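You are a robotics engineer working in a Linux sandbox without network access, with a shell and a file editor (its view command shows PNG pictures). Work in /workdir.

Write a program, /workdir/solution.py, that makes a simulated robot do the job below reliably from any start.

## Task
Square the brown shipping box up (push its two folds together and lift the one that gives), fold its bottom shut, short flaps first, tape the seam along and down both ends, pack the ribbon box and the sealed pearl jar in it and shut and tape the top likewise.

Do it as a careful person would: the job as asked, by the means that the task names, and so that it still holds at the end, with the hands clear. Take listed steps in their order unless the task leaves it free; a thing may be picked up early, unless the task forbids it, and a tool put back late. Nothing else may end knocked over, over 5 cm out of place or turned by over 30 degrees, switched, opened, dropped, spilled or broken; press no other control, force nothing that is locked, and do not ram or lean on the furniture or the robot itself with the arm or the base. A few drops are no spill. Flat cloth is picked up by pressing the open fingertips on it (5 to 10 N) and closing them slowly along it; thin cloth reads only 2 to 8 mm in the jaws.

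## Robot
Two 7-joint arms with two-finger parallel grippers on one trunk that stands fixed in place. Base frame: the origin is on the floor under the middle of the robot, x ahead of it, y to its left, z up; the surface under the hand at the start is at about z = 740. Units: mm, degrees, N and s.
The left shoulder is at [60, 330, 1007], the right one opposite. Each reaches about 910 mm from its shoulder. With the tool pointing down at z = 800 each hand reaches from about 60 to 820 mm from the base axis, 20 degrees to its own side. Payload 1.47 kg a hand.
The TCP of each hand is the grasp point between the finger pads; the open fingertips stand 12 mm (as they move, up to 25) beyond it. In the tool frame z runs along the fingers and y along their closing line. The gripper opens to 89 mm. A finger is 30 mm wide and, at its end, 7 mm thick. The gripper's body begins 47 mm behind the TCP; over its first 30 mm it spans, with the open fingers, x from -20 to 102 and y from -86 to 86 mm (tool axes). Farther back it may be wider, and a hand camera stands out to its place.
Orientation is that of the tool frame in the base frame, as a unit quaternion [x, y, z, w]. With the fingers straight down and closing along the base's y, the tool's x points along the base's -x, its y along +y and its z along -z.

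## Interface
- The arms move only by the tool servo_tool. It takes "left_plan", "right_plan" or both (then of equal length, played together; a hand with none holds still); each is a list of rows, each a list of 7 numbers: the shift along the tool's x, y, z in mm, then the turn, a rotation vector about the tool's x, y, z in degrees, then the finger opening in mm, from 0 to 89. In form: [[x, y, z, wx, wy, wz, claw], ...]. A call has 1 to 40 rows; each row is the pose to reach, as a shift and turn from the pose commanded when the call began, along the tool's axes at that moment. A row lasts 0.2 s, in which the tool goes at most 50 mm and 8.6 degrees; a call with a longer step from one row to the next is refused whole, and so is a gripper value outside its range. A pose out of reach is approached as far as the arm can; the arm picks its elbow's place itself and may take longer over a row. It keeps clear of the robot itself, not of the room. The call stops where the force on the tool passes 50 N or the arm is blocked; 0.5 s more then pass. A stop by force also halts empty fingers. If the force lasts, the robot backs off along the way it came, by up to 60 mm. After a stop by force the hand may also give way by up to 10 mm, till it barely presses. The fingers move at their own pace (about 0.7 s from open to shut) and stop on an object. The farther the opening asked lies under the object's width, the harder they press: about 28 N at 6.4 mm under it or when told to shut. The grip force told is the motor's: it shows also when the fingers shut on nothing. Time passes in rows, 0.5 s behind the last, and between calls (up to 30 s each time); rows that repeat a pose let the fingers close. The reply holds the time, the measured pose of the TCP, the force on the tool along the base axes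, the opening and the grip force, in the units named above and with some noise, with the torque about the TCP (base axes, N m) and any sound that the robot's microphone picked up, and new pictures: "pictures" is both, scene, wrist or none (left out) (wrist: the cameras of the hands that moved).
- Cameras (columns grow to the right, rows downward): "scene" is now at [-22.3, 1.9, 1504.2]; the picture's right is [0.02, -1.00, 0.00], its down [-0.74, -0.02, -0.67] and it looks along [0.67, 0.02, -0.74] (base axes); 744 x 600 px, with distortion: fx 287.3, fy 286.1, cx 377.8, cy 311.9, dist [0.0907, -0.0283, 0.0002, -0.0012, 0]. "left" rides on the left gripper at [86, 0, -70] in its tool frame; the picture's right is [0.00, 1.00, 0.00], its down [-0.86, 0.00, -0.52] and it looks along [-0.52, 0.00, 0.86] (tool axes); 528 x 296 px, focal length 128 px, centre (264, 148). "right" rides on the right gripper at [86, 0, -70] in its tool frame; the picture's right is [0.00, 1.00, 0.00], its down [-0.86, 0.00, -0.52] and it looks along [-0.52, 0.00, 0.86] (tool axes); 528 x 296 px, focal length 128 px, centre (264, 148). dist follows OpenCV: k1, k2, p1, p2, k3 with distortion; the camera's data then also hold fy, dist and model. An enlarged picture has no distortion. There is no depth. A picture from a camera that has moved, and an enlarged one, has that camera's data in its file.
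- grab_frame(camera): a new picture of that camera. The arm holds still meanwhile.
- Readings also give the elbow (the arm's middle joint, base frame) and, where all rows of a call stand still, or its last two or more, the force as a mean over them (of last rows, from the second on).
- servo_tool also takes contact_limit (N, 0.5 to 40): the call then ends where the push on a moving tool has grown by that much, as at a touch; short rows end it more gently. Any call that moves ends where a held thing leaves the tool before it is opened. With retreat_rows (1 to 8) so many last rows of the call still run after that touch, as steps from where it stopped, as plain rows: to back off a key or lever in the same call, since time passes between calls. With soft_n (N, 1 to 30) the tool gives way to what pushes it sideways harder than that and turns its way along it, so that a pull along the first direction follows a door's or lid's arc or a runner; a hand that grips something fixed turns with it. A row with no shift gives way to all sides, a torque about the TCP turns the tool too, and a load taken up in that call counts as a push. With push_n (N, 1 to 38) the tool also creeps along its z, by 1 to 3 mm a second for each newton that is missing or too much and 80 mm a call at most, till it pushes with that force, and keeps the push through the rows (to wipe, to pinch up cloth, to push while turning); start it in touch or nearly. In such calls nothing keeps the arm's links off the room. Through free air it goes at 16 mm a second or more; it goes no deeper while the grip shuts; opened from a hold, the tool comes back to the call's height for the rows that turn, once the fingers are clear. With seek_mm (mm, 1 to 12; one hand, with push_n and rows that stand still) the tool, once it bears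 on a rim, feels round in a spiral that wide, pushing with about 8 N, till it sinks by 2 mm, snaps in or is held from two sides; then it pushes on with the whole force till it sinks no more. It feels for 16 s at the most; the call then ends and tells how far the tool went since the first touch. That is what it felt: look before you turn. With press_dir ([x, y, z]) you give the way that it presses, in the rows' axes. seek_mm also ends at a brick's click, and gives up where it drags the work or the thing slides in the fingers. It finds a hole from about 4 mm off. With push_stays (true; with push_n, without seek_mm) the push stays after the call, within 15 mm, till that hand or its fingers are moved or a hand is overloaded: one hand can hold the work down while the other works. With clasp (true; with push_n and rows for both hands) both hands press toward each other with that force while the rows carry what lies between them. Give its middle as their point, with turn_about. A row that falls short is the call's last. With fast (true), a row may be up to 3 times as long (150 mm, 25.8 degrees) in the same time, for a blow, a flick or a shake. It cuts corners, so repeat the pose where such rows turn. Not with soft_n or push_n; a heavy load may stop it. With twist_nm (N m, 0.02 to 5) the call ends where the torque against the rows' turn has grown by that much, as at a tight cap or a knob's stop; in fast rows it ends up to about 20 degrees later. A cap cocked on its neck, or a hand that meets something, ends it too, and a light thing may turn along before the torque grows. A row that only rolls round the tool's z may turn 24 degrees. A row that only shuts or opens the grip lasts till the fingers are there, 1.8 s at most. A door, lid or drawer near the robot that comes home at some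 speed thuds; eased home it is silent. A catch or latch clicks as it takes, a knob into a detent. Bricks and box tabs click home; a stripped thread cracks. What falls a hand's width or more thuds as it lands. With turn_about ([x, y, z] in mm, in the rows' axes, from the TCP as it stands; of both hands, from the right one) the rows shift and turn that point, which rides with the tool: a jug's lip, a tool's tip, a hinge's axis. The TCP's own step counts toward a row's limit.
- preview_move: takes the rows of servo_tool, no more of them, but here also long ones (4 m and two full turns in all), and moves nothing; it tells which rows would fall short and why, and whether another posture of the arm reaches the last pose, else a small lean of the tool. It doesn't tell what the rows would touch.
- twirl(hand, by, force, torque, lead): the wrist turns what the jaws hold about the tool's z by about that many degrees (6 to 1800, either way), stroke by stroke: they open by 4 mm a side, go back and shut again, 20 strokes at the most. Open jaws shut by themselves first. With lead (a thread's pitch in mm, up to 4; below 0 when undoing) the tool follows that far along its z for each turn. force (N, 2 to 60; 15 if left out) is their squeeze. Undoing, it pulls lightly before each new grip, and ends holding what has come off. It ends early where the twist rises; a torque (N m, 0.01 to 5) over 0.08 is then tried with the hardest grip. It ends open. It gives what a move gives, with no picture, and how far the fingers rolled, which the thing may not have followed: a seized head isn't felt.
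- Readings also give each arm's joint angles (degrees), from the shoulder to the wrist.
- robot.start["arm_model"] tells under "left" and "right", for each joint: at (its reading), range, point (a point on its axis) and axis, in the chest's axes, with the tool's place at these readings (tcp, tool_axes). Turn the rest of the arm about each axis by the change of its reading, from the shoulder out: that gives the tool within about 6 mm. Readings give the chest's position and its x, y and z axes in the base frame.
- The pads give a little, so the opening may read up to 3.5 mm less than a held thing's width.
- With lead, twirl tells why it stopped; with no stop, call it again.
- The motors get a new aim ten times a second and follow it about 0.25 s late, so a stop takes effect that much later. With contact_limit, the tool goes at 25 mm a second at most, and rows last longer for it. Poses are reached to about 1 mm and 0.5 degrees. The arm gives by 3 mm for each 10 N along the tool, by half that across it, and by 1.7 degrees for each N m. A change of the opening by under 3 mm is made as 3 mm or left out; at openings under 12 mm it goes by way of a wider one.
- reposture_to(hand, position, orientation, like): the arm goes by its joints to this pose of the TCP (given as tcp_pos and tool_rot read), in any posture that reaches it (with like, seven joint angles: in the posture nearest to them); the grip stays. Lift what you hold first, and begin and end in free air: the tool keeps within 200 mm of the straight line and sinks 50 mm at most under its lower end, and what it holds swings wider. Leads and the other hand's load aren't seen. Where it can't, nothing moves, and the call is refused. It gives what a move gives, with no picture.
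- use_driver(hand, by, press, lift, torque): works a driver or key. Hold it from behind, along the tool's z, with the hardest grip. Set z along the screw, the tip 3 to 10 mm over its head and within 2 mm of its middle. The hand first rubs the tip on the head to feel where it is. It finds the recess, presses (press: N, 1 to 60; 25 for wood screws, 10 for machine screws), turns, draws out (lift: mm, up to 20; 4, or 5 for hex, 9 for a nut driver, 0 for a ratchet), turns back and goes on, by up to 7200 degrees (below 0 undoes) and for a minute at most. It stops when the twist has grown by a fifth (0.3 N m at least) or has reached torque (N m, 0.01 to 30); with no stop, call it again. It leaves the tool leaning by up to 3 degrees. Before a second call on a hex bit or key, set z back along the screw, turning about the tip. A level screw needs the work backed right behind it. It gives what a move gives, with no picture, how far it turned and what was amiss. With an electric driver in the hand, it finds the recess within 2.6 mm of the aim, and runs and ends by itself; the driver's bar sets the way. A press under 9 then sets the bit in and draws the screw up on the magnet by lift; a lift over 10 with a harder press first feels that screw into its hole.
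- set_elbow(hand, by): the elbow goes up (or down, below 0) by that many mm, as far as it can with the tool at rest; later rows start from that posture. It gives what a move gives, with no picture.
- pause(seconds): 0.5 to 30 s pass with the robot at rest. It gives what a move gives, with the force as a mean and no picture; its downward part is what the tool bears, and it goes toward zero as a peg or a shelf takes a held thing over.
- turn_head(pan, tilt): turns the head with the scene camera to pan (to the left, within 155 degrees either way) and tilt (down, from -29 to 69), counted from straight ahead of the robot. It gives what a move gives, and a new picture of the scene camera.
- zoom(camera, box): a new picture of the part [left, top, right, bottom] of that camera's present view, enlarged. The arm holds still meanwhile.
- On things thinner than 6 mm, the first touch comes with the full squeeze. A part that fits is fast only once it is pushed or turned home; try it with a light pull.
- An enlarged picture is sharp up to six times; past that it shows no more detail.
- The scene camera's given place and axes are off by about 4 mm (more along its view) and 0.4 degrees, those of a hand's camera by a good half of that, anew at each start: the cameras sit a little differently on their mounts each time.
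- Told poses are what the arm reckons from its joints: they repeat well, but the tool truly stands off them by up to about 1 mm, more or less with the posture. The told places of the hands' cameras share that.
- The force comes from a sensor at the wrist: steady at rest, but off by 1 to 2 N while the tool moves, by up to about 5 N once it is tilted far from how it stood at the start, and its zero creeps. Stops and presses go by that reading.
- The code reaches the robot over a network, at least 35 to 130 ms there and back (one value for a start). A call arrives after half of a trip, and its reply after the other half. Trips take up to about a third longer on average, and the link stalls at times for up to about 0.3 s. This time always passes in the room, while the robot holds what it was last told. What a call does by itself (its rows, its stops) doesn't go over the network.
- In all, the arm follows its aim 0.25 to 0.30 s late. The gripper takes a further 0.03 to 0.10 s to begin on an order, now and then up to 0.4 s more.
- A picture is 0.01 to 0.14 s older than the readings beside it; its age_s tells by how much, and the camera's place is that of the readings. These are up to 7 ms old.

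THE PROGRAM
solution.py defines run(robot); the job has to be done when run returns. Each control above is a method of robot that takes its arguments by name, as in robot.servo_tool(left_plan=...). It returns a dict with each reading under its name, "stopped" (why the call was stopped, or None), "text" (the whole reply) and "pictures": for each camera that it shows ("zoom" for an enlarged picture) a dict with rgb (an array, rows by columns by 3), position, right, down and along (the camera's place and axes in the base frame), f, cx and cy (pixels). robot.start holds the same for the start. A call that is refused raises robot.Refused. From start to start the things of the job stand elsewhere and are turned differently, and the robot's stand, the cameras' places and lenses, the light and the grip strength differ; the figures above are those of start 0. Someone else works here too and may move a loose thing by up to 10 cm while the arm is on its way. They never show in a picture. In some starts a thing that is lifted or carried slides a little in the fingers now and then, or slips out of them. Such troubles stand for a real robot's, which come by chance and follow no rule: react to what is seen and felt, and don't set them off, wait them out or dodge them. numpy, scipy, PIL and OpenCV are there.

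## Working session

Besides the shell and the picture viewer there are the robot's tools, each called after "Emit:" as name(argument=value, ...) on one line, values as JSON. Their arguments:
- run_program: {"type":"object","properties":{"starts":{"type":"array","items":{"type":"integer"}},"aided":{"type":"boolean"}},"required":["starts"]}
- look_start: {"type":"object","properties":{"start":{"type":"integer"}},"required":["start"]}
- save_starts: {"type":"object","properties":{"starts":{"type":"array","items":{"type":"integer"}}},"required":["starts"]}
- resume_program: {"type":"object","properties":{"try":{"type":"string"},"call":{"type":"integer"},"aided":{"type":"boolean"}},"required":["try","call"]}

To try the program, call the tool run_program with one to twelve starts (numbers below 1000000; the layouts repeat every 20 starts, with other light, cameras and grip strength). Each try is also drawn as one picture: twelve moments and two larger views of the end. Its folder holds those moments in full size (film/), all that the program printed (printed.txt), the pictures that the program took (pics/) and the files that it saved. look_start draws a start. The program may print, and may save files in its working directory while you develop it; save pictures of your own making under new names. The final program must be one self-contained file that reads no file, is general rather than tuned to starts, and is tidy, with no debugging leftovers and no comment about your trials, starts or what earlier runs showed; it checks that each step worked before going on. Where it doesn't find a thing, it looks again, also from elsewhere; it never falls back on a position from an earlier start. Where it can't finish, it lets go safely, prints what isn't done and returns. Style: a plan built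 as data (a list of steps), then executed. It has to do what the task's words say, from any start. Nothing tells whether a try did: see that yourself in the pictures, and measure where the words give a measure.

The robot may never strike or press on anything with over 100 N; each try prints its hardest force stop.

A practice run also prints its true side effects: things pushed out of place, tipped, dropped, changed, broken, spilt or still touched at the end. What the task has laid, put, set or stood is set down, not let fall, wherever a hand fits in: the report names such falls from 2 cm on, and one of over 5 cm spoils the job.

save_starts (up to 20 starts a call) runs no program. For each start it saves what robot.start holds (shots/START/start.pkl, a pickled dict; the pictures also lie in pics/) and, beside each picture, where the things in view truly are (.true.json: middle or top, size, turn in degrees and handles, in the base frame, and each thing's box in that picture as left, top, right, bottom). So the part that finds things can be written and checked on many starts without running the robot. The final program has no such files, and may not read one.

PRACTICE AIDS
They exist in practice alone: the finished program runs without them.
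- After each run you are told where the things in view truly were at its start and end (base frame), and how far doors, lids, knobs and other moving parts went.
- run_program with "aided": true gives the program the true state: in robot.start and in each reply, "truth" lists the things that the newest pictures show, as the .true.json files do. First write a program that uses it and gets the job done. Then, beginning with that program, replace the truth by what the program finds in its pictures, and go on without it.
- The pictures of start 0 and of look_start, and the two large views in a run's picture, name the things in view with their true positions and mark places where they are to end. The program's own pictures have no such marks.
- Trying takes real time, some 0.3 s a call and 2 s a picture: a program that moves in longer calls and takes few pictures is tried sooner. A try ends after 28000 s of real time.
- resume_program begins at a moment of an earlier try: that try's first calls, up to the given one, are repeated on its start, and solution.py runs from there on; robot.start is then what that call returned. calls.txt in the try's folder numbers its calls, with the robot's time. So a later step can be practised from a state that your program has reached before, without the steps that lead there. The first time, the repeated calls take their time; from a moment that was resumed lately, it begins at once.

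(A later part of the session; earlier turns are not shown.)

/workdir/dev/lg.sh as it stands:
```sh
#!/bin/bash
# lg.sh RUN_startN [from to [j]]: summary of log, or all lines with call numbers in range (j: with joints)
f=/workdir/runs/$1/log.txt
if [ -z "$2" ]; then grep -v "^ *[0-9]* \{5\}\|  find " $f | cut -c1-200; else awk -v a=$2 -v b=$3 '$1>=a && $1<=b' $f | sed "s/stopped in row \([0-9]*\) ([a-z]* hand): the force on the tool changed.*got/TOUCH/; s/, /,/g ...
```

Emit:
run_program(starts=[47,75,58,61,56,57,30,33,34,28], aided=true)

```text
start 47: the program ran to its end; ended at 840 s after 468 calls; force stops 0; side effects: none; picture: runs/054_start47/film.png
truly, at the start (base frame, mm): brown shipping box middle [378.0, 149.0, 742.0], turned -12.0 degrees; ribbon box middle [707.0, -98.0, 764.0], turned 5.0 degrees; brown shipping box inside top [366.0, 95.0, 813.0], turned -12.0 degrees; sealed pearl jar middle [415.0, -107.0, 771.0], turned 12.0 degrees; brown shipping box back top flap middle [535.0, 214.0, 751.0], turned to 0.0 degrees (shut 90.0, open 0.0); brown shipping box front top flap middle [398.0, 243.0, 742.0], turned to 0.0 degrees (shut 90.0, open 0.0); brown shipping box left top flap middle [368.0, 245.0, 748.0], turned to 0.0 degrees (shut 90.0, open 0.0); brown shipping box back wall middle [515.0, 120.0, 751.0], turned to 178.0 degrees (shut 90.0, open 0.0); brown shipping box left wall middle [348.0, 155.0, 748.0], turned to 2.0 degrees (shut 90.0, open 0.0); red tape gun middle [486.0, 460.0, 769.0], turned -16.0 degrees; brown shipping box back bottom flap middle [494.0, 25.0, 751.0], turned to 0.0 degrees (shut 90.0, open 0.0); brown shipping box left bottom flap middle [329.0, 65.0, 748.0], turned to 0.0 degrees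 (shut 90.0, open 0.0); brown shipping box front bottom flap middle [358.0, 55.0, 742.0], turned to 0.0 degrees (shut 90.0, open 0.0); leaflet middle [795.0, 215.0, 873.0], turned -88.0 degrees; yarn peg middle [445.0, -415.0, 789.0], turned 90.0 degrees; yarn peg middle [395.0, -415.0, 789.0], turned 90.0 degrees
truly, at the end (base frame, mm): brown shipping box middle [443.0, 199.0, 802.0], turned -2.0 degrees; yarn peg middle [395.0, -415.0, 789.0], turned 90.0 degrees; yarn peg middle [445.0, -415.0, 789.0], turned 90.0 degrees; brown shipping box front top flap middle [442.0, 163.0, 863.0], turned to 90.3 degrees (shut 90.0, open 0.0); yarn peg middle [495.0, -415.0, 789.0], turned 90.0 degrees; swift spindle middle [415.0, -467.0, 790.0], turned 90.0 degrees; brown shipping box left top flap middle [378.0, 130.0, 859.0], turned to 90.2 degrees (shut 90.0, open 0.0); yarn peg middle [545.0, -415.0, 789.0], turned 90.0 degrees; red tape gun middle [487.0, 454.0, 769.0], turned -18.0 degrees; bearing ring middle [475.0, -467.0, 768.0], turned 90.0 degrees; peg block middle [470.0, -442.0, 752.0], turned -90.0 degrees; brown shipping box right top flap middle [510.0, 123.0, 859.0], turned to 90.8 degrees (shut 90.0, open 0.0); brown shipping box back top flap middle [446.0, 91.0, 863.0], turned to 90.4 degrees (shut 90.0, open 0.0); bearing ring middle [535.0, -467.0, 768.0], turned 90.0 degrees; brown shipping box left wall middle [342.0, 130.0, 802.0], turned to 87.2 degrees (shut 90.0, open 0.0); upper foot middle [450.0, -565.0, 753.0], turned -2.0 degrees
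truly, parts that move: brown shipping box back top flap turns from 90 (shut) to 0 (open) degrees: 0 at the start, -106.8 to 90.4 on the way, 90.4 at the end; brown shipping box front top flap turns from 90 (shut) to 0 (open) degrees: 0 at the start, -110.3 to 90.4 on the way, 90.3 at the end; brown shipping box left top flap turns from 90 (shut) to 0 (open) degrees: 0 at the start, 0 to 162.1 on the way, 90.2 at the end; brown shipping box back wall turns from 90 (shut) to 0 (open) degrees: 178 at the start, 45 to 178 on the way, 92.8 at the end; brown shipping box left wall turns from 90 (shut) to 0 (open) degrees: 2 at the start, 2 to 135 on the way, 87.2 at the end; brown shipping box back bottom flap turns from 90 (shut) to 0 (open) degrees: 0 at the start, 0 to 90.4 on the way, 90 at the end; brown shipping box left bottom flap turns from 90 (shut) to 0 (open) degrees: 0 at the start, 0 to 168.2 on the way, 89.7 at the end; brown shipping box front bottom flap turns from 90 (shut) to 0 (open) degrees: 0 at the start, 0 to 90.4 on the way, 90 at the end
The box is packed and taped.

start 75: the program ran to its end; ended at 887 s after 497 calls; force stops 0; side effects: none; picture: runs/054_start75/film.png
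truly, at the start (base frame, mm): ribbon box middle [486.0, -239.0, 764.0], turned 160.0 degrees; brown shipping box inside top [333.0, 106.0, 813.0], turned -63.0 degrees; sealed pearl jar middle [391.0, -340.0, 771.0], turned -67.0 degrees; brown shipping box back bottom flap middle [358.0, -38.0, 751.0], turned to 0.0 degrees (shut 90.0, open 0.0); brown shipping box back wall middle [444.0, 5.0, 751.0], turned to 178.0 degrees (shut 90.0, open 0.0); leaflet middle [707.0, -49.0, 873.0], turned -92.0 degrees; brown shipping box back top flap middle [531.0, 49.0, 751.0], turned to 0.0 degrees (shut 90.0, open 0.0); brown shipping box left wall middle [368.0, 157.0, 748.0], turned to 2.0 degrees (shut 90.0, open 0.0); brown shipping box left bottom flap middle [286.0, 116.0, 748.0], turned to 0.0 degrees (shut 90.0, open 0.0); brown shipping box left top flap middle [451.0, 199.0, 748.0], turned to 0.0 degrees (shut 90.0, open 0.0); brown shipping box front bottom flap middle [296.0, 87.0, 742.0], turned to 0.0 degrees (shut 90.0, open 0.0); brown shipping box front top flap middle [468.0, 174.0, 742.0], turned to 0.0 degrees (shut 90.0, open 0.0); red tape gun middle [401.0, 340.0, 769.0], turned -3.0 degrees; yarn peg middle [445.0, -515.0, 789.0], turned 90.0 degrees; yarn peg middle [395.0, -515.0, 789.0], turned 90.0 degrees; yarn peg middle [495.0, -515.0, 789.0], turned 90.0 degrees
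truly, at the end (base frame, mm): brown shipping box middle [396.0, 199.0, 802.0], turned -10.0 degrees; brown shipping box front top flap middle [390.0, 164.0, 863.0], turned to 90.3 degrees (shut 90.0, open 0.0); red tape gun middle [404.0, 334.0, 769.0], turned -4.0 degrees; brown shipping box left top flap middle [322.0, 140.0, 859.0], turned to 90.3 degrees (shut 90.0, open 0.0); yarn peg middle [395.0, -515.0, 789.0], turned 90.0 degrees; yarn peg middle [345.0, -515.0, 789.0], turned 90.0 degrees; yarn peg middle [445.0, -515.0, 789.0], turned 90.0 degrees; brown shipping box right top flap middle [452.0, 115.0, 858.0], turned to 91.1 degrees (shut 90.0, open 0.0); yarn peg middle [495.0, -515.0, 789.0], turned 90.0 degrees; brown shipping box back top flap middle [384.0, 91.0, 863.0], turned to 90.4 degrees (shut 90.0, open 0.0); swift spindle middle [365.0, -567.0, 790.0], turned 90.0 degrees; brown shipping box left wall middle [286.0, 145.0, 802.0], turned to 87.2 degrees (shut 90.0, open 0.0); bearing ring middle [425.0, -567.0, 768.0], turned 90.0 degrees; peg block middle [420.0, -542.0, 752.0], turned -90.0 degrees; bearing ring middle [485.0, -567.0, 768.0], turned 90.0 degrees
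truly, parts that move: brown shipping box back bottom flap turns from 90 (shut) to 0 (open) degrees: 0 at the start, 0 to 90.4 on the way, 90 at the end; brown shipping box back wall turns from 90 (shut) to 0 (open) degrees: 178 at the start, 45 to 178 on the way, 92.8 at the end; brown shipping box back top flap turns from 90 (shut) to 0 (open) degrees: 0 at the start, -108 to 90.4 on the way, 90.4 at the end; brown shipping box left wall turns from 90 (shut) to 0 (open) degrees: 2 at the start, 2 to 135 on the way, 87.2 at the end; brown shipping box left bottom flap turns from 90 (shut) to 0 (open) degrees: 0 at the start, 0 to 168.8 on the way, 89.7 at the end; brown shipping box left top flap turns from 90 (shut) to 0 (open) degrees: 0 at the start, 0 to 165.4 on the way, 90.3 at the end; brown shipping box front bottom flap turns from 90 (shut) to 0 (open) degrees: 0 at the start, 0 to 90.4 on the way, 90 at the end; brown shipping box front top flap turns from 90 (shut) to 0 (open) degrees: 0 at the start, -109.5 to 90.3 on the way, 90.3 at the end
The box is packed and taped.

start 58: the program ran to its end; ended at 864 s after 486 calls; force stops 0; side effects: none; picture: runs/054_start58/film.png
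truly, at the start (base frame, mm): ribbon box middle [379.0, -177.0, 764.0], turned -88.0 degrees; brown shipping box inside top [415.0, 213.0, 813.0], turned -119.0 degrees; sealed pearl jar middle [261.0, -91.0, 771.0], turned -105.0 degrees; brown shipping box left bottom flap middle [397.0, 258.0, 748.0], turned to 0.0 degrees (shut 90.0, open 0.0); brown shipping box front bottom flap middle [379.0, 234.0, 742.0], turned to 0.0 degrees (shut 90.0, open 0.0); brown shipping box left wall middle [478.0, 213.0, 748.0], turned to 2.0 degrees (shut 90.0, open 0.0); brown shipping box back bottom flap middle [311.0, 111.0, 751.0], turned to 0.0 degrees (shut 90.0, open 0.0); brown shipping box back wall middle [395.0, 64.0, 751.0], turned to 178.0 degrees (shut 90.0, open 0.0); brown shipping box back top flap middle [479.0, 18.0, 751.0], turned to 0.0 degrees (shut 90.0, open 0.0); brown shipping box left top flap middle [558.0, 168.0, 748.0], turned to 0.0 degrees (shut 90.0, open 0.0); brown shipping box front top flap middle [547.0, 140.0, 742.0], turned to 0.0 degrees (shut 90.0, open 0.0); red tape gun middle [474.0, 503.0, 769.0], turned 0.0 degrees; leaflet middle [746.0, 145.0, 873.0], turned -95.0 degrees; yarn peg middle [395.0, -365.0, 789.0], turned 90.0 degrees; yarn peg middle [345.0, -365.0, 789.0], turned 90.0 degrees; yarn peg middle [445.0, -365.0, 789.0], turned 90.0 degrees
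truly, at the end (base frame, mm): brown shipping box middle [412.0, 219.0, 802.0], turned -3.0 degrees; yarn peg middle [395.0, -365.0, 789.0], turned 90.0 degrees; yarn peg middle [345.0, -365.0, 789.0], turned 90.0 degrees; brown shipping box front top flap middle [410.0, 184.0, 863.0], turned to 90.3 degrees (shut 90.0, open 0.0); yarn peg middle [445.0, -365.0, 789.0], turned 90.0 degrees; yarn peg middle [495.0, -365.0, 789.0], turned 90.0 degrees; swift spindle middle [365.0, -417.0, 790.0], turned 90.0 degrees; brown shipping box left top flap middle [345.0, 153.0, 859.0], turned to 90.8 degrees (shut 90.0, open 0.0); bearing ring middle [425.0, -417.0, 768.0], turned 90.0 degrees; peg block middle [420.0, -393.0, 752.0], turned -90.0 degrees; brown shipping box right top flap middle [477.0, 142.0, 859.0], turned to 90.8 degrees (shut 90.0, open 0.0); bearing ring middle [485.0, -417.0, 768.0], turned 90.0 degrees; red tape gun middle [475.0, 496.0, 769.0], turned -1.0 degrees; brown shipping box back top flap middle [412.0, 111.0, 863.0], turned to 90.4 degrees (shut 90.0, open 0.0); brown shipping box left wall middle [310.0, 153.0, 802.0], turned to 87.2 degrees (shut 90.0, open 0.0); upper foot middle [400.0, -515.0, 753.0], turned -2.0 degrees
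truly, parts that move: brown shipping box left bottom flap turns from 90 (shut) to 0 (open) degrees: 0 at the start, 0 to 169.1 on the way, 89.7 at the end; brown shipping box front bottom flap turns from 90 (shut) to 0 (open) degrees: 0 at the start, -1.5 to 90.5 on the way, 90 at the end; brown shipping box left wall turns from 90 (shut) to 0 (open) degrees: 2 at the start, 2 to 135 on the way, 87.2 at the end; brown shipping box back bottom flap turns from 90 (shut) to 0 (open) degrees: 0 at the start, -1.5 to 90.6 on the way, 90 at the end; brown shipping box back wall turns from 90 (shut) to 0 (open) degrees: 178 at the start, 45 to 178 on the way, 92.8 at the end; brown shipping box back top flap turns from 90 (shut) to 0 (open) degrees: 0 at the start, -106.8 to 90.4 on the way, 90.4 at the end; brown shipping box left top flap turns from 90 (shut) to 0 (open) degrees: 0 at the start, 0 to 166.6 on the way, 90.8 at the end; brown shipping box front top flap turns from 90 (shut) to 0 (open) degrees: 0 at the start, -111.8 to 90.4 on the way, 90.3 at the end
The box is packed and taped.

start 61: the program ran to its end; ended at 867 s after 491 calls; force stops 0; side effects: none; picture: runs/054_start61/film.png
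truly, at the start (base frame, mm): ribbon box middle [604.0, -175.0, 764.0], turned -46.0 degrees; brown shipping box inside top [362.0, 77.0, 813.0], turned -95.0 degrees; sealed pearl jar middle [429.0, -229.0, 771.0], turned 58.0 degrees; brown shipping box left wall middle [419.0, 102.0, 748.0], turned to 2.0 degrees (shut 90.0, open 0.0); brown shipping box left top flap middle [511.0, 93.0, 748.0], turned to 0.0 degrees (shut 90.0, open 0.0); swift spindle middle [415.0, -467.0, 790.0], turned 90.0 degrees; upper foot middle [450.0, -565.0, 753.0], turned -2.0 degrees; brown shipping box left bottom flap middle [327.0, 110.0, 748.0], turned to 0.0 degrees (shut 90.0, open 0.0); brown shipping box front top flap middle [512.0, 63.0, 742.0], turned to 0.0 degrees (shut 90.0, open 0.0); brown shipping box front bottom flap middle [320.0, 81.0, 742.0], turned to 0.0 degrees (shut 90.0, open 0.0); yarn peg middle [395.0, -415.0, 789.0], turned 90.0 degrees; lower foot middle [450.0, -755.0, 753.0], turned -90.0 degrees; yarn peg middle [445.0, -415.0, 789.0], turned 90.0 degrees; leaflet middle [695.0, 146.0, 873.0], turned -94.0 degrees; bearing ring middle [475.0, -467.0, 768.0], turned 90.0 degrees; yarn peg middle [495.0, -415.0, 789.0], turned 90.0 degrees
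truly, at the end (base frame, mm): brown shipping box middle [374.0, 179.0, 802.0], turned -13.0 degrees; yarn peg middle [395.0, -415.0, 789.0], turned 90.0 degrees; yarn peg middle [445.0, -415.0, 789.0], turned 90.0 degrees; yarn peg middle [495.0, -415.0, 789.0], turned 90.0 degrees; brown shipping box front top flap middle [366.0, 144.0, 863.0], turned to 90.3 degrees (shut 90.0, open 0.0); swift spindle middle [415.0, -467.0, 790.0], turned 90.0 degrees; yarn peg middle [545.0, -415.0, 789.0], turned 90.0 degrees; brown shipping box left top flap middle [297.0, 125.0, 859.0], turned to 90.2 degrees (shut 90.0, open 0.0); bearing ring middle [475.0, -467.0, 768.0], turned 90.0 degrees; red tape gun middle [520.0, 470.0, 769.0], turned -17.0 degrees; peg block middle [470.0, -442.0, 752.0], turned -90.0 degrees; brown shipping box right top flap middle [425.0, 92.0, 859.0], turned to 90.0 degrees (shut 90.0, open 0.0); bearing ring middle [535.0, -467.0, 768.0], turned 90.0 degrees; brown shipping box back top flap middle [356.0, 72.0, 863.0], turned to 90.3 degrees (shut 90.0, open 0.0); brown shipping box left wall middle [262.0, 131.0, 802.0], turned to 87.2 degrees (shut 90.0, open 0.0); upper foot middle [450.0, -565.0, 753.0], turned -2.0 degrees
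truly, parts that move: brown shipping box left wall turns from 90 (shut) to 0 (open) degrees: 2 at the start, 2 to 135 on the way, 87.2 at the end; brown shipping box left top flap turns from 90 (shut) to 0 (open) degrees: 0 at the start, 0 to 165.1 on the way, 90.2 at the end; brown shipping box left bottom flap turns from 90 (shut) to 0 (open) degrees: 0 at the start, 0 to 169.3 on the way, 89.7 at the end; brown shipping box front top flap turns from 90 (shut) to 0 (open) degrees: 0 at the start, -109.2 to 90.3 on the way, 90.3 at the end; brown shipping box front bottom flap turns from 90 (shut) to 0 (open) degrees: 0 at the start, 0 to 90.3 on the way, 90 at the end; brown shipping box right wall turns from 90 (shut) to 0 (open) degrees: 2 at the start, 2 to 135 on the way, 87.2 at the end; brown shipping box back wall turns from 90 (shut) to 0 (open) degrees: 178 at the start, 45 to 178 on the way, 92.8 at the end; brown shipping box right bottom flap turns from 90 (shut) to 0 (open) degrees: -0 at the start, -0 to 163.5 on the way, 89.7 at the end
The box is packed and taped.

start 56: the program ran to its end; ended at 936 s after 533 calls; force stops 1, the hardest at 50 N; side effects: none; picture: runs/054_start56/film.png
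truly, at the start (base frame, mm): ribbon box middle [496.0, -120.0, 764.0], turned 36.0 degrees; brown shipping box inside top [309.0, 185.0, 813.0], turned -62.0 degrees; sealed pearl jar middle [639.0, -177.0, 771.0], turned -32.0 degrees; red tape gun middle [568.0, 469.0, 769.0], turned -9.0 degrees; brown shipping box left top flap middle [425.0, 280.0, 748.0], turned to 0.0 degrees (shut 90.0, open 0.0); brown shipping box front top flap middle [442.0, 255.0, 742.0], turned to 0.0 degrees (shut 90.0, open 0.0); leaflet middle [693.0, 132.0, 873.0], turned -86.0 degrees; brown shipping box left wall middle [343.0, 237.0, 748.0], turned to 2.0 degrees (shut 90.0, open 0.0); brown shipping box back top flap middle [508.0, 131.0, 751.0], turned to 0.0 degrees (shut 90.0, open 0.0); brown shipping box back wall middle [422.0, 86.0, 751.0], turned to 178.0 degrees (shut 90.0, open 0.0); brown shipping box back bottom flap middle [337.0, 42.0, 751.0], turned to 0.0 degrees (shut 90.0, open 0.0); brown shipping box left bottom flap middle [261.0, 194.0, 748.0], turned to 0.0 degrees (shut 90.0, open 0.0); brown shipping box front bottom flap middle [272.0, 165.0, 742.0], turned to 0.0 degrees (shut 90.0, open 0.0); yarn peg middle [445.0, -415.0, 789.0], turned 90.0 degrees; yarn peg middle [495.0, -415.0, 789.0], turned 90.0 degrees; yarn peg middle [395.0, -415.0, 789.0], turned 90.0 degrees
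truly, at the end (base frame, mm): brown shipping box middle [377.0, 187.0, 802.0], turned -13.0 degrees; yarn peg middle [395.0, -415.0, 789.0], turned 90.0 degrees; yarn peg middle [445.0, -415.0, 789.0], turned 90.0 degrees; brown shipping box front top flap middle [369.0, 153.0, 863.0], turned to 90.3 degrees (shut 90.0, open 0.0); yarn peg middle [495.0, -415.0, 789.0], turned 90.0 degrees; swift spindle middle [415.0, -467.0, 790.0], turned 90.0 degrees; yarn peg middle [545.0, -415.0, 789.0], turned 90.0 degrees; brown shipping box left top flap middle [300.0, 133.0, 859.0], turned to 91.0 degrees (shut 90.0, open 0.0); bearing ring middle [475.0, -467.0, 768.0], turned 90.0 degrees; peg block middle [470.0, -442.0, 752.0], turned -90.0 degrees; brown shipping box right top flap middle [429.0, 101.0, 859.0], turned to 90.4 degrees (shut 90.0, open 0.0); brown shipping box back top flap middle [360.0, 81.0, 863.0], turned to 90.3 degrees (shut 90.0, open 0.0); bearing ring middle [535.0, -467.0, 768.0], turned 90.0 degrees; red tape gun middle [561.0, 454.0, 769.0], turned -8.0 degrees; brown shipping box left wall middle [265.0, 139.0, 802.0], turned to 87.2 degrees (shut 90.0, open 0.0); upper foot middle [450.0, -565.0, 753.0], turned -2.0 degrees
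truly, parts that move: brown shipping box left top flap turns from 90 (shut) to 0 (open) degrees: 0 at the start, 0 to 166.4 on the way, 91 at the end; brown shipping box front top flap turns from 90 (shut) to 0 (open) degrees: 0 at the start, -106.6 to 90.4 on the way, 90.3 at the end; brown shipping box left wall turns from 90 (shut) to 0 (open) degrees: 2 at the start, 2 to 135 on the way, 87.2 at the end; brown shipping box back top flap turns from 90 (shut) to 0 (open) degrees: 0 at the start, -110.1 to 90.4 on the way, 90.3 at the end; brown shipping box back wall turns from 90 (shut) to 0 (open) degrees: 178 at the start, 45 to 178 on the way, 92.8 at the end; brown shipping box back bottom flap turns from 90 (shut) to 0 (open) degrees: 0 at the start, 0 to 90.6 on the way, 90 at the end; brown shipping box left bottom flap turns from 90 (shut) to 0 (open) degrees: 0 at the start, 0 to 168.7 on the way, 89.7 at the end; brown shipping box front bottom flap turns from 90 (shut) to 0 (open) degrees: 0 at the start, 0 to 90.5 on the way, 90 at the end
tape the bottom: stopped in row 7 (left hand): the held thing left the tool; the commanded pose is now the measured one
tape the bottom: stopped in row 27 (left hand): the force on the tool passed its limit at 50 N (the readings are from after the stop); the commanded pose is now the measured one
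The box is packed and taped.

start 57: the program ran to its end; ended at 807 s after 445 calls; force stops 0; side effects: none; picture: runs/054_start57/film.png
truly, at the start (base frame, mm): ribbon box middle [548.0, -294.0, 764.0], turned -20.0 degrees; brown shipping box inside top [377.0, 53.0, 813.0], turned -109.0 degrees; sealed pearl jar middle [273.0, -249.0, 771.0], turned -127.0 degrees; brown shipping box left wall middle [439.0, 63.0, 748.0], turned to 2.0 degrees (shut 90.0, open 0.0); brown shipping box left bottom flap middle [352.0, 94.0, 748.0], turned to 0.0 degrees (shut 90.0, open 0.0); brown shipping box front bottom flap middle [338.0, 67.0, 742.0], turned to 0.0 degrees (shut 90.0, open 0.0); brown shipping box left top flap middle [526.0, 32.0, 748.0], turned to 0.0 degrees (shut 90.0, open 0.0); red tape gun middle [431.0, 335.0, 769.0], turned -13.0 degrees; brown shipping box front top flap middle [520.0, 3.0, 742.0], turned to 0.0 degrees (shut 90.0, open 0.0); brown shipping box back wall middle [382.0, -97.0, 751.0], turned to 178.0 degrees (shut 90.0, open 0.0); brown shipping box back top flap middle [473.0, -129.0, 751.0], turned to 0.0 degrees (shut 90.0, open 0.0); brown shipping box back bottom flap middle [292.0, -65.0, 751.0], turned to 0.0 degrees (shut 90.0, open 0.0); yarn peg middle [395.0, -515.0, 789.0], turned 90.0 degrees; yarn peg middle [345.0, -515.0, 789.0], turned 90.0 degrees; yarn peg middle [445.0, -515.0, 789.0], turned 90.0 degrees; yarn peg middle [495.0, -515.0, 789.0], turned 90.0 degrees
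truly, at the end (base frame, mm): brown shipping box middle [443.0, 139.0, 802.0], turned -2.0 degrees; red tape gun middle [433.0, 334.0, 769.0], turned -15.0 degrees; yarn peg middle [395.0, -515.0, 789.0], turned 90.0 degrees; yarn peg middle [345.0, -515.0, 789.0], turned 90.0 degrees; yarn peg middle [445.0, -515.0, 789.0], turned 90.0 degrees; yarn peg middle [495.0, -515.0, 789.0], turned 90.0 degrees; brown shipping box front top flap middle [442.0, 103.0, 863.0], turned to 90.3 degrees (shut 90.0, open 0.0); swift spindle middle [365.0, -567.0, 790.0], turned 90.0 degrees; brown shipping box left top flap middle [378.0, 71.0, 859.0], turned to 90.2 degrees (shut 90.0, open 0.0); bearing ring middle [425.0, -567.0, 768.0], turned 90.0 degrees; peg block middle [420.0, -542.0, 752.0], turned -90.0 degrees; bearing ring middle [485.0, -567.0, 768.0], turned 90.0 degrees
truly, parts that move: brown shipping box left wall turns from 90 (shut) to 0 (open) degrees: 2 at the start, 2 to 135 on the way, 87.2 at the end; brown shipping box left bottom flap turns from 90 (shut) to 0 (open) degrees: 0 at the start, 0 to 169 on the way, 89.7 at the end; brown shipping box front bottom flap turns from 90 (shut) to 0 (open) degrees: 0 at the start, 0 to 90.3 on the way, 90 at the end; brown shipping box left top flap turns from 90 (shut) to 0 (open) degrees: 0 at the start, 0 to 165.3 on the way, 90.2 at the end; brown shipping box front top flap turns from 90 (shut) to 0 (open) degrees: 0 at the start, -111.4 to 90.4 on the way, 90.3 at the end; brown shipping box back wall turns from 90 (shut) to 0 (open) degrees: 178 at the start, 45 to 178 on the way, 92.8 at the end; brown shipping box back top flap turns from 90 (shut) to 0 (open) degrees: 0 at the start, -106.9 to 90.4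 on the way, 90.3 at the end; brown shipping box back bottom flap turns from 90 (shut) to 0 (open) degrees: 0 at the start, 0 to 90.4 on the way, 90 at the end
The box is packed and taped.

start 30: the program ran to its end; ended at 865 s after 464 calls; force stops 0; side effects: none; picture: runs/054_start30/film.png
truly, at the start (base frame, mm): ribbon box middle [571.0, -130.0, 764.0], turned 31.0 degrees; brown shipping box inside top [418.0, 187.0, 813.0], turned -100.0 degrees; sealed pearl jar middle [446.0, -151.0, 771.0], turned 6.0 degrees; brown shipping box back wall middle [447.0, 39.0, 751.0], turned to 178.0 degrees (shut 90.0, open 0.0); brown shipping box back top flap middle [541.0, 22.0, 751.0], turned to 0.0 degrees (shut 90.0, open 0.0); brown shipping box left wall middle [477.0, 207.0, 748.0], turned to 2.0 degrees (shut 90.0, open 0.0); red tape gun middle [496.0, 494.0, 769.0], turned -4.0 degrees; brown shipping box left bottom flap middle [386.0, 223.0, 748.0], turned to 0.0 degrees (shut 90.0, open 0.0); brown shipping box back bottom flap middle [352.0, 56.0, 751.0], turned to 0.0 degrees (shut 90.0, open 0.0); brown shipping box left top flap middle [568.0, 190.0, 748.0], turned to 0.0 degrees (shut 90.0, open 0.0); brown shipping box front bottom flap middle [377.0, 194.0, 742.0], turned to 0.0 degrees (shut 90.0, open 0.0); brown shipping box front top flap middle [566.0, 160.0, 742.0], turned to 0.0 degrees (shut 90.0, open 0.0); yarn peg middle [445.0, -365.0, 789.0], turned 90.0 degrees; yarn peg middle [495.0, -365.0, 789.0], turned 90.0 degrees; yarn peg middle [545.0, -365.0, 789.0], turned 90.0 degrees; yarn peg middle [595.0, -365.0, 789.0], turned 90.0 degrees
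truly, at the end (base frame, mm): brown shipping box middle [440.0, 176.0, 802.0], turned -1.0 degrees; yarn peg middle [445.0, -365.0, 789.0], turned 90.0 degrees; yarn peg middle [495.0, -365.0, 789.0], turned 90.0 degrees; swift spindle middle [465.0, -417.0, 790.0], turned 90.0 degrees; yarn peg middle [545.0, -365.0, 789.0], turned 90.0 degrees; brown shipping box front top flap middle [440.0, 140.0, 863.0], turned to 90.3 degrees (shut 90.0, open 0.0); brown shipping box left top flap middle [376.0, 107.0, 859.0], turned to 90.1 degrees (shut 90.0, open 0.0); red tape gun middle [497.0, 490.0, 769.0], turned -4.0 degrees; bearing ring middle [525.0, -417.0, 768.0], turned 90.0 degrees; yarn peg middle [595.0, -365.0, 789.0], turned 90.0 degrees; peg block middle [520.0, -392.0, 752.0], turned -90.0 degrees; brown shipping box right top flap middle [508.0, 101.0, 859.0], turned to 90.3 degrees (shut 90.0, open 0.0); bearing ring middle [585.0, -417.0, 768.0], turned 90.0 degrees; brown shipping box back top flap middle [445.0, 68.0, 863.0], turned to 90.3 degrees (shut 90.0, open 0.0); upper foot middle [500.0, -515.0, 753.0], turned -2.0 degrees; brown shipping box left wall middle [340.0, 106.0, 802.0], turned to 87.2 degrees (shut 90.0, open 0.0)
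truly, parts that move: brown shipping box back wall turns from 90 (shut) to 0 (open) degrees: 178 at the start, 45 to 178 on the way, 92.8 at the end; brown shipping box back top flap turns from 90 (shut) to 0 (open) degrees: 0 at the start, -107.5 to 90.4 on the way, 90.3 at the end; brown shipping box left wall turns from 90 (shut) to 0 (open) degrees: 2 at the start, 2 to 135 on the way, 87.2 at the end; brown shipping box left bottom flap turns from 90 (shut) to 0 (open) degrees: 0 at the start, 0 to 167.8 on the way, 89.7 at the end; brown shipping box back bottom flap turns from 90 (shut) to 0 (open) degrees: 0 at the start, 0 to 90.5 on the way, 90 at the end; brown shipping box left top flap turns from 90 (shut) to 0 (open) degrees: 0 at the start, 0 to 164.1 on the way, 90.1 at the end; brown shipping box front bottom flap turns from 90 (shut) to 0 (open) degrees: 0 at the start, 0 to 90.5 on the way, 90 at the end; brown shipping box front top flap turns from 90 (shut) to 0 (open) degrees: 0 at the start, -110.8 to 90.4 on the way, 90.3 at the end
The box is packed and taped.

start 33: the program ran to its end; ended at 842 s after 460 calls; force stops 0; side effects: none; picture: runs/054_start33/film.png
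truly, at the start (base frame, mm): ribbon box middle [563.0, -239.0, 764.0], turned 23.0 degrees; brown shipping box inside top [457.0, 176.0, 813.0], turned -78.0 degrees; sealed pearl jar middle [472.0, -137.0, 771.0], turned -84.0 degrees; brown shipping box left wall middle [504.0, 217.0, 748.0], turned to 2.0 degrees (shut 90.0, open 0.0); brown shipping box left bottom flap middle [413.0, 197.0, 748.0], turned to 0.0 degrees (shut 90.0, open 0.0); brown shipping box front bottom flap middle [416.0, 167.0, 742.0], turned to 0.0 degrees (shut 90.0, open 0.0); brown shipping box left top flap middle [594.0, 237.0, 748.0], turned to 0.0 degrees (shut 90.0, open 0.0); brown shipping box front top flap middle [604.0, 208.0, 742.0], turned to 0.0 degrees (shut 90.0, open 0.0); brown shipping box back bottom flap middle [446.0, 30.0, 751.0], turned to 0.0 degrees (shut 90.0, open 0.0); brown shipping box back wall middle [540.0, 51.0, 751.0], turned to 178.0 degrees (shut 90.0, open 0.0); brown shipping box back top flap middle [634.0, 71.0, 751.0], turned to 0.0 degrees (shut 90.0, open 0.0); leaflet middle [770.0, 134.0, 873.0], turned -84.0 degrees; red tape gun middle [578.0, 472.0, 769.0], turned -8.0 degrees; yarn peg middle [445.0, -415.0, 789.0], turned 90.0 degrees; yarn peg middle [495.0, -415.0, 789.0], turned 90.0 degrees; yarn peg middle [545.0, -415.0, 789.0], turned 90.0 degrees
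truly, at the end (base frame, mm): brown shipping box middle [445.0, 170.0, 802.0], turned -2.0 degrees; yarn peg middle [445.0, -415.0, 789.0], turned 90.0 degrees; yarn peg middle [495.0, -415.0, 789.0], turned 90.0 degrees; brown shipping box front top flap middle [443.0, 135.0, 863.0], turned to 90.3 degrees (shut 90.0, open 0.0); swift spindle middle [465.0, -467.0, 790.0], turned 90.0 degrees; yarn peg middle [545.0, -415.0, 789.0], turned 90.0 degrees; brown shipping box left top flap middle [379.0, 102.0, 859.0], turned to 90.1 degrees (shut 90.0, open 0.0); yarn peg middle [595.0, -415.0, 789.0], turned 90.0 degrees; bearing ring middle [525.0, -467.0, 768.0], turned 90.0 degrees; peg block middle [520.0, -443.0, 752.0], turned -90.0 degrees; red tape gun middle [574.0, 461.0, 769.0], turned -8.0 degrees; brown shipping box right top flap middle [511.0, 95.0, 859.0], turned to 90.6 degrees (shut 90.0, open 0.0); brown shipping box back top flap middle [447.0, 62.0, 863.0], turned to 90.3 degrees (shut 90.0, open 0.0); bearing ring middle [585.0, -467.0, 768.0], turned 90.0 degrees; brown shipping box left wall middle [344.0, 102.0, 802.0], turned to 87.2 degrees (shut 90.0, open 0.0)
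truly, parts that move: brown shipping box left wall turns from 90 (shut) to 0 (open) degrees: 2 at the start, 2 to 135 on the way, 87.2 at the end; brown shipping box left bottom flap turns from 90 (shut) to 0 (open) degrees: 0 at the start, 0 to 167.5 on the way, 89.7 at the end; brown shipping box front bottom flap turns from 90 (shut) to 0 (open) degrees: 0 at the start, 0 to 90.5 on the way, 90 at the end; brown shipping box left top flap turns from 90 (shut) to 0 (open) degrees: 0 at the start, 0 to 164.9 on the way, 90.1 at the end; brown shipping box front top flap turns from 90 (shut) to 0 (open) degrees: 0 at the start, -107 to 90.4 on the way, 90.3 at the end; brown shipping box back bottom flap turns from 90 (shut) to 0 (open) degrees: 0 at the start, 0 to 90.5 on the way, 90 at the end; brown shipping box back wall turns from 90 (shut) to 0 (open) degrees: 178 at the start, 45 to 178 on the way, 92.8 at the end; brown shipping box back top flap turns from 90 (shut) to 0 (open) degrees: 0 at the start, -108.7 to 90.4 on the way, 90.3 at the end
The box is packed and taped.

start 34: the program ran to its end; ended at 840 s after 474 calls; force stops 0; side effects: none; picture: runs/054_start34/film.png
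truly, at the start (base frame, mm): ribbon box middle [575.0, -194.0, 764.0], turned 160.0 degrees; brown shipping box inside top [308.0, 120.0, 813.0], turned -75.0 degrees; sealed pearl jar middle [296.0, -224.0, 771.0], turned 61.0 degrees; brown shipping box left top flap middle [443.0, 186.0, 748.0], turned to 0.0 degrees (shut 90.0, open 0.0); brown shipping box front top flap middle [454.0, 158.0, 742.0], turned to 0.0 degrees (shut 90.0, open 0.0); brown shipping box left wall middle [353.0, 163.0, 748.0], turned to 2.0 degrees (shut 90.0, open 0.0); brown shipping box left bottom flap middle [264.0, 139.0, 748.0], turned to 0.0 degrees (shut 90.0, open 0.0); brown shipping box right top flap middle [494.0, -7.0, 744.0], turned to -0.0 degrees (shut 90.0, open 0.0); brown shipping box back top flap middle [490.0, 23.0, 751.0], turned to 0.0 degrees (shut 90.0, open 0.0); yarn peg middle [495.0, -465.0, 789.0], turned 90.0 degrees; brown shipping box front bottom flap middle [268.0, 109.0, 742.0], turned to 0.0 degrees (shut 90.0, open 0.0); brown shipping box back wall middle [397.0, -2.0, 751.0], turned to 178.0 degrees (shut 90.0, open 0.0); red tape gun middle [464.0, 413.0, 769.0], turned -27.0 degrees; brown shipping box right wall middle [405.0, -31.0, 744.0], turned to 2.0 degrees (shut 90.0, open 0.0); yarn peg middle [445.0, -465.0, 789.0], turned 90.0 degrees; yarn peg middle [395.0, -465.0, 789.0], turned 90.0 degrees
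truly, at the end (base frame, mm): brown shipping box middle [420.0, 141.0, 802.0], turned -1.0 degrees; yarn peg middle [395.0, -465.0, 789.0], turned 90.0 degrees; yarn peg middle [345.0, -465.0, 789.0], turned 90.0 degrees; yarn peg middle [445.0, -465.0, 789.0], turned 90.0 degrees; red tape gun middle [467.0, 408.0, 769.0], turned -29.0 degrees; yarn peg middle [495.0, -465.0, 789.0], turned 90.0 degrees; swift spindle middle [365.0, -517.0, 790.0], turned 90.0 degrees; brown shipping box front top flap middle [420.0, 105.0, 863.0], turned to 90.3 degrees (shut 90.0, open 0.0); bearing ring middle [425.0, -517.0, 768.0], turned 90.0 degrees; peg block middle [420.0, -492.0, 752.0], turned -90.0 degrees; bearing ring middle [485.0, -517.0, 768.0], turned 90.0 degrees; brown shipping box left top flap middle [356.0, 72.0, 859.0], turned to 90.1 degrees (shut 90.0, open 0.0); brown shipping box right top flap middle [489.0, 67.0, 859.0], turned to 90.4 degrees (shut 90.0, open 0.0)
truly, parts that move: brown shipping box left top flap turns from 90 (shut) to 0 (open) degrees: 0 at the start, 0 to 165.1 on the way, 90.1 at the end; brown shipping box front top flap turns from 90 (shut) to 0 (open) degrees: 0 at the start, -111.1 to 90.4 on the way, 90.3 at the end; brown shipping box left wall turns from 90 (shut) to 0 (open) degrees: 2 at the start, 2 to 135 on the way, 87.2 at the end; brown shipping box left bottom flap turns from 90 (shut) to 0 (open) degrees: 0 at the start, 0 to 167.4 on the way, 89.7 at the end; brown shipping box right top flap turns from 90 (shut) to 0 (open) degrees: -0 at the start, -0 to 90.5 on the way, 90.4 at the end; brown shipping box back top flap turns from 90 (shut) to 0 (open) degrees: 0 at the start, -107.2 to 90.4 on the way,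 90.3 at the end; brown shipping box front bottom flap turns from 90 (shut) to 0 (open) degrees: 0 at the start, 0 to 90.3 on the way, 90 at the end; brown shipping box back wall turns from 90 (shut) to 0 (open) degrees: 178 at the start, 45 to 178 on the way, 92.8 at the end
The box is packed and taped.

start 28: the program ran to its end; ended at 857 s after 468 calls; force stops 0; side effects: none; picture: runs/054_start28/film.png
truly, at the start (base frame, mm): ribbon box middle [572.0, -239.0, 764.0], turned 72.0 degrees; brown shipping box inside top [475.0, 205.0, 813.0], turned -90.0 degrees; sealed pearl jar middle [591.0, -140.0, 771.0], turned 15.0 degrees; brown shipping box left bottom flap middle [437.0, 235.0, 748.0], turned to 0.0 degrees (shut 90.0, open 0.0); brown shipping box left wall middle [530.0, 235.0, 748.0], turned to 2.0 degrees (shut 90.0, open 0.0); brown shipping box front bottom flap middle [434.0, 205.0, 742.0], turned to 0.0 degrees (shut 90.0, open 0.0); brown shipping box back wall middle [530.0, 65.0, 751.0], turned to 178.0 degrees (shut 90.0, open 0.0); brown shipping box back bottom flap middle [434.0, 65.0, 751.0], turned to 0.0 degrees (shut 90.0, open 0.0); red tape gun middle [544.0, 452.0, 769.0], turned -10.0 degrees; brown shipping box left top flap middle [622.0, 235.0, 748.0], turned to 0.0 degrees (shut 90.0, open 0.0); brown shipping box back top flap middle [626.0, 65.0, 751.0], turned to 0.0 degrees (shut 90.0, open 0.0); brown shipping box front top flap middle [626.0, 205.0, 742.0], turned to 0.0 degrees (shut 90.0, open 0.0); yarn peg middle [495.0, -415.0, 789.0], turned 90.0 degrees; yarn peg middle [545.0, -415.0, 789.0], turned 90.0 degrees; yarn peg middle [595.0, -415.0, 789.0], turned 90.0 degrees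; yarn peg middle [645.0, -415.0, 789.0], turned 90.0 degrees
truly, at the end (base frame, mm): brown shipping box middle [442.0, 149.0, 802.0], turned -1.0 degrees; yarn peg middle [495.0, -415.0, 789.0], turned 90.0 degrees; yarn peg middle [545.0, -415.0, 789.0], turned 90.0 degrees; swift spindle middle [515.0, -467.0, 790.0], turned 90.0 degrees; brown shipping box front top flap middle [441.0, 114.0, 863.0], turned to 90.3 degrees (shut 90.0, open 0.0); yarn peg middle [595.0, -415.0, 789.0], turned 90.0 degrees; red tape gun middle [544.0, 448.0, 769.0], turned -12.0 degrees; brown shipping box left top flap middle [377.0, 81.0, 859.0], turned to 90.4 degrees (shut 90.0, open 0.0); bearing ring middle [575.0, -467.0, 768.0], turned 90.0 degrees; yarn peg middle [645.0, -415.0, 789.0], turned 90.0 degrees; peg block middle [570.0, -442.0, 752.0], turned -90.0 degrees; brown shipping box right top flap middle [510.0, 74.0, 858.0], turned to 91.3 degrees (shut 90.0, open 0.0)
truly, parts that move: brown shipping box left bottom flap turns from 90 (shut) to 0 (open) degrees: 0 at the start, 0 to 168.3 on the way, 89.7 at the end; brown shipping box left wall turns from 90 (shut) to 0 (open) degrees: 2 at the start, 2 to 135 on the way, 87.2 at the end; brown shipping box front bottom flap turns from 90 (shut) to 0 (open) degrees: 0 at the start, 0 to 90.5 on the way, 90 at the end; brown shipping box back wall turns from 90 (shut) to 0 (open) degrees: 178 at the start, 45 to 178 on the way, 92.8 at the end; brown shipping box back bottom flap turns from 90 (shut) to 0 (open) degrees: 0 at the start, 0 to 90.5 on the way, 90 at the end; brown shipping box left top flap turns from 90 (shut) to 0 (open) degrees: 0 at the start, 0 to 164.9 on the way, 90.4 at the end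; brown shipping box back top flap turns from 90 (shut) to 0 (open) degrees: 0 at the start, -110.4 to 90.4 on the way, 90.4 at the end; brown shipping box front top flap turns from 90 (shut) to 0 (open) degrees: 0 at the start, -107.5 to 90.4 on the way, 90.3 at the end
pack the pearl jar: stopped in row 8 (right hand): the held thing left the tool; the commanded pose is now the measured one
The box is packed and taped.
```

```bash
cd /workdir; cp solution.py dev/sol_054_dev.py; dev/lg.sh 054_start56 | grep -E "FAILED|slip|== 5|layout" | cut -c1-260 | head -24; n=$(grep "passed its limit" runs/054_start56/log.txt | head -1 | awk '{print $1}'); dev/lg.sh 054_start56 $((n-14)) $((n+4)) | cut -c1-140
```

```text
  16   layout 230.0 585.0 () (([370.0, 120.0], 0), (0, 120))
  29   layout 230.0 585.0 () ('stay', (-40, 120))
 113 == 5 tape the bottom t=211
 126 !! FAILED stopped in row 7 (left hand): the held thing left the tool; the commanded pose is now the measured one [('tape', 1266), ('use_gun', 1289), ('bring', 753), ('work', 169)]
 128 == 5 tape the bottom t=233
 141   slip [0.6, -0.1, 2.4, -0.3] seen [4.2, 4.1, -1.6] grip 20.4 22.0
 153   slip [0.7, 0.3, 3.1, 0.7] seen [4.2, 4.1, -1.6] grip 20.0 22.0
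 157   slip [0.6, 0.7, 3.3, 0.5] seen [4.2, 4.1, -1.6] grip 20.1 22.0
 192   slip [0.8, 0.9, 3.7, 0.1] seen [4.2, 4.1, -1.6] grip 19.5 22.0
 232   slip [2.4, 0.2, 1.5, 1.1] seen [4.2, 4.1, -1.6] grip 19.3 22.0
 238   slip [10.8, 0.4, 22.0, -1.1] seen [4.2, 4.1, -1.6] grip 19.9 22.0
 242 !! FAILED stopped in row 27 (left hand): the force on the tool passed its limit at 50 N (the readings are from after the stop); the commanded pose is now the measured one [('tape', 1266), ('use_g
 243   slip [11.0, 0.8, 18.6, -1.0] seen [4.2, 4.1, -1.6] grip 20.1 22.0
 250   slip [14.2, 0.3, 27.7, -1.8] seen [4.2, 4.1, -1.6] grip 20.0 22.0
 259 == 5 tape the bottom t=446
 424   slip [0.4, -0.0, 1.9, -0.6] seen [4.6, 4.1, -1.0] grip 20.0 22.0
 435   slip [3.1, -0.5, 2.3, 0.9] seen [4.6, 4.1, -1.0] grip 19.3 22.0
 439   slip [3.2, 0.2, 2.8, 0.9] seen [4.6, 4.1, -1.0] grip 19.8 22.0
 477   slip [2.6, 1.4, 2.5, 0.1] seen [4.6, 4.1, -1.0] grip 19.5 22.0
 516   slip [4.6, 0.9, 1.0, 1.2] seen [4.6, 4.1, -1.0] grip 19.6 22.0
 522   slip [15.6, 0.8, 26.2, -1.9] seen [4.6, 4.1, -1.0] grip 20.3 22.0
 228 release_seam:815 r[336,125,990] F[-0.3,0.6,-0.1] w79.7 
 229 release_seam:816 r[316,-44,1011] F[-0.3,0.2,0.2] w79.7 
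 230 tape_seam:888 l[488,107,1175] F[1.2,1.0,-1.5] w22.0 
 231 tape_seam:888 l[430,114,1180] F[1.6,0.9,-1.6] w22.0 
 232 grab_frame left ['check_grip:725','wrist:484'] 
 232 slip [2.4,0.2,1.5,1.1] seen [4.2,4.1,-1.6] grip 19.3 22.0
 233 put_back:773 l[430,191,1181] F[1.7,0.7,-1.4] w22.0 
 234 put_back:773 l[429,272,1142] F[0.9,0.9,-1.8] w22.0 
 235 put_back:773 l[426,349,1096] F[-0.2,1.4,-3.2] w22.0 
 236 put_back:773 l[425,426,1048] F[-0.9,1.2,-4.5] w22.0 
 237 put_back:773 l[423,472,1019] F[-1.7,0.8,-5.3] w22.0 
 238 grab_frame left ['check_grip:725','wrist:484'] 
 238 slip [10.8,0.4,22.0,-1.1] seen [4.2,4.1,-1.6] grip 19.9 22.0
 239 put_back:775 l[417,474,977] F[-1.3,0.4,-4.9] w22.0 
 240 put_back:775 l[414,474,950] F[-1.2,0.6,-4.8] w22.0 
 241 put_back:776 l[414,474,939] F[-1.2,0.6,-4.0] w22.0 TOUCH 
 242 put_back:777 l[502,459,769] F[-0.8,-1.3,2.4] w22.0 E=456 stopped in row 27 (left hand): the force on the tool passed its limit at 50 N 
 242 !! FAILED stopped in row 27 (left hand): the force on the tool passed its limit at 50 N (the readings are from after the stop); the com
 243 grab_frame left ['check_grip:725','wrist:484'] 
 243 slip [11.0,0.8,18.6,-1.0] seen [4.2,4.1,-1.6] grip 20.1 22.0
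 244 put_back:773 l[501,460,862] F[0.4,-0.5,-3.0] w22.0 
 245 put_back:773 l[501,460,956] F[0.5,-0.4,-3.0] w22.0 
 246 put_back:773 l[478,464,988] F[0.6,-0.5,-3.0] w22.0 
```

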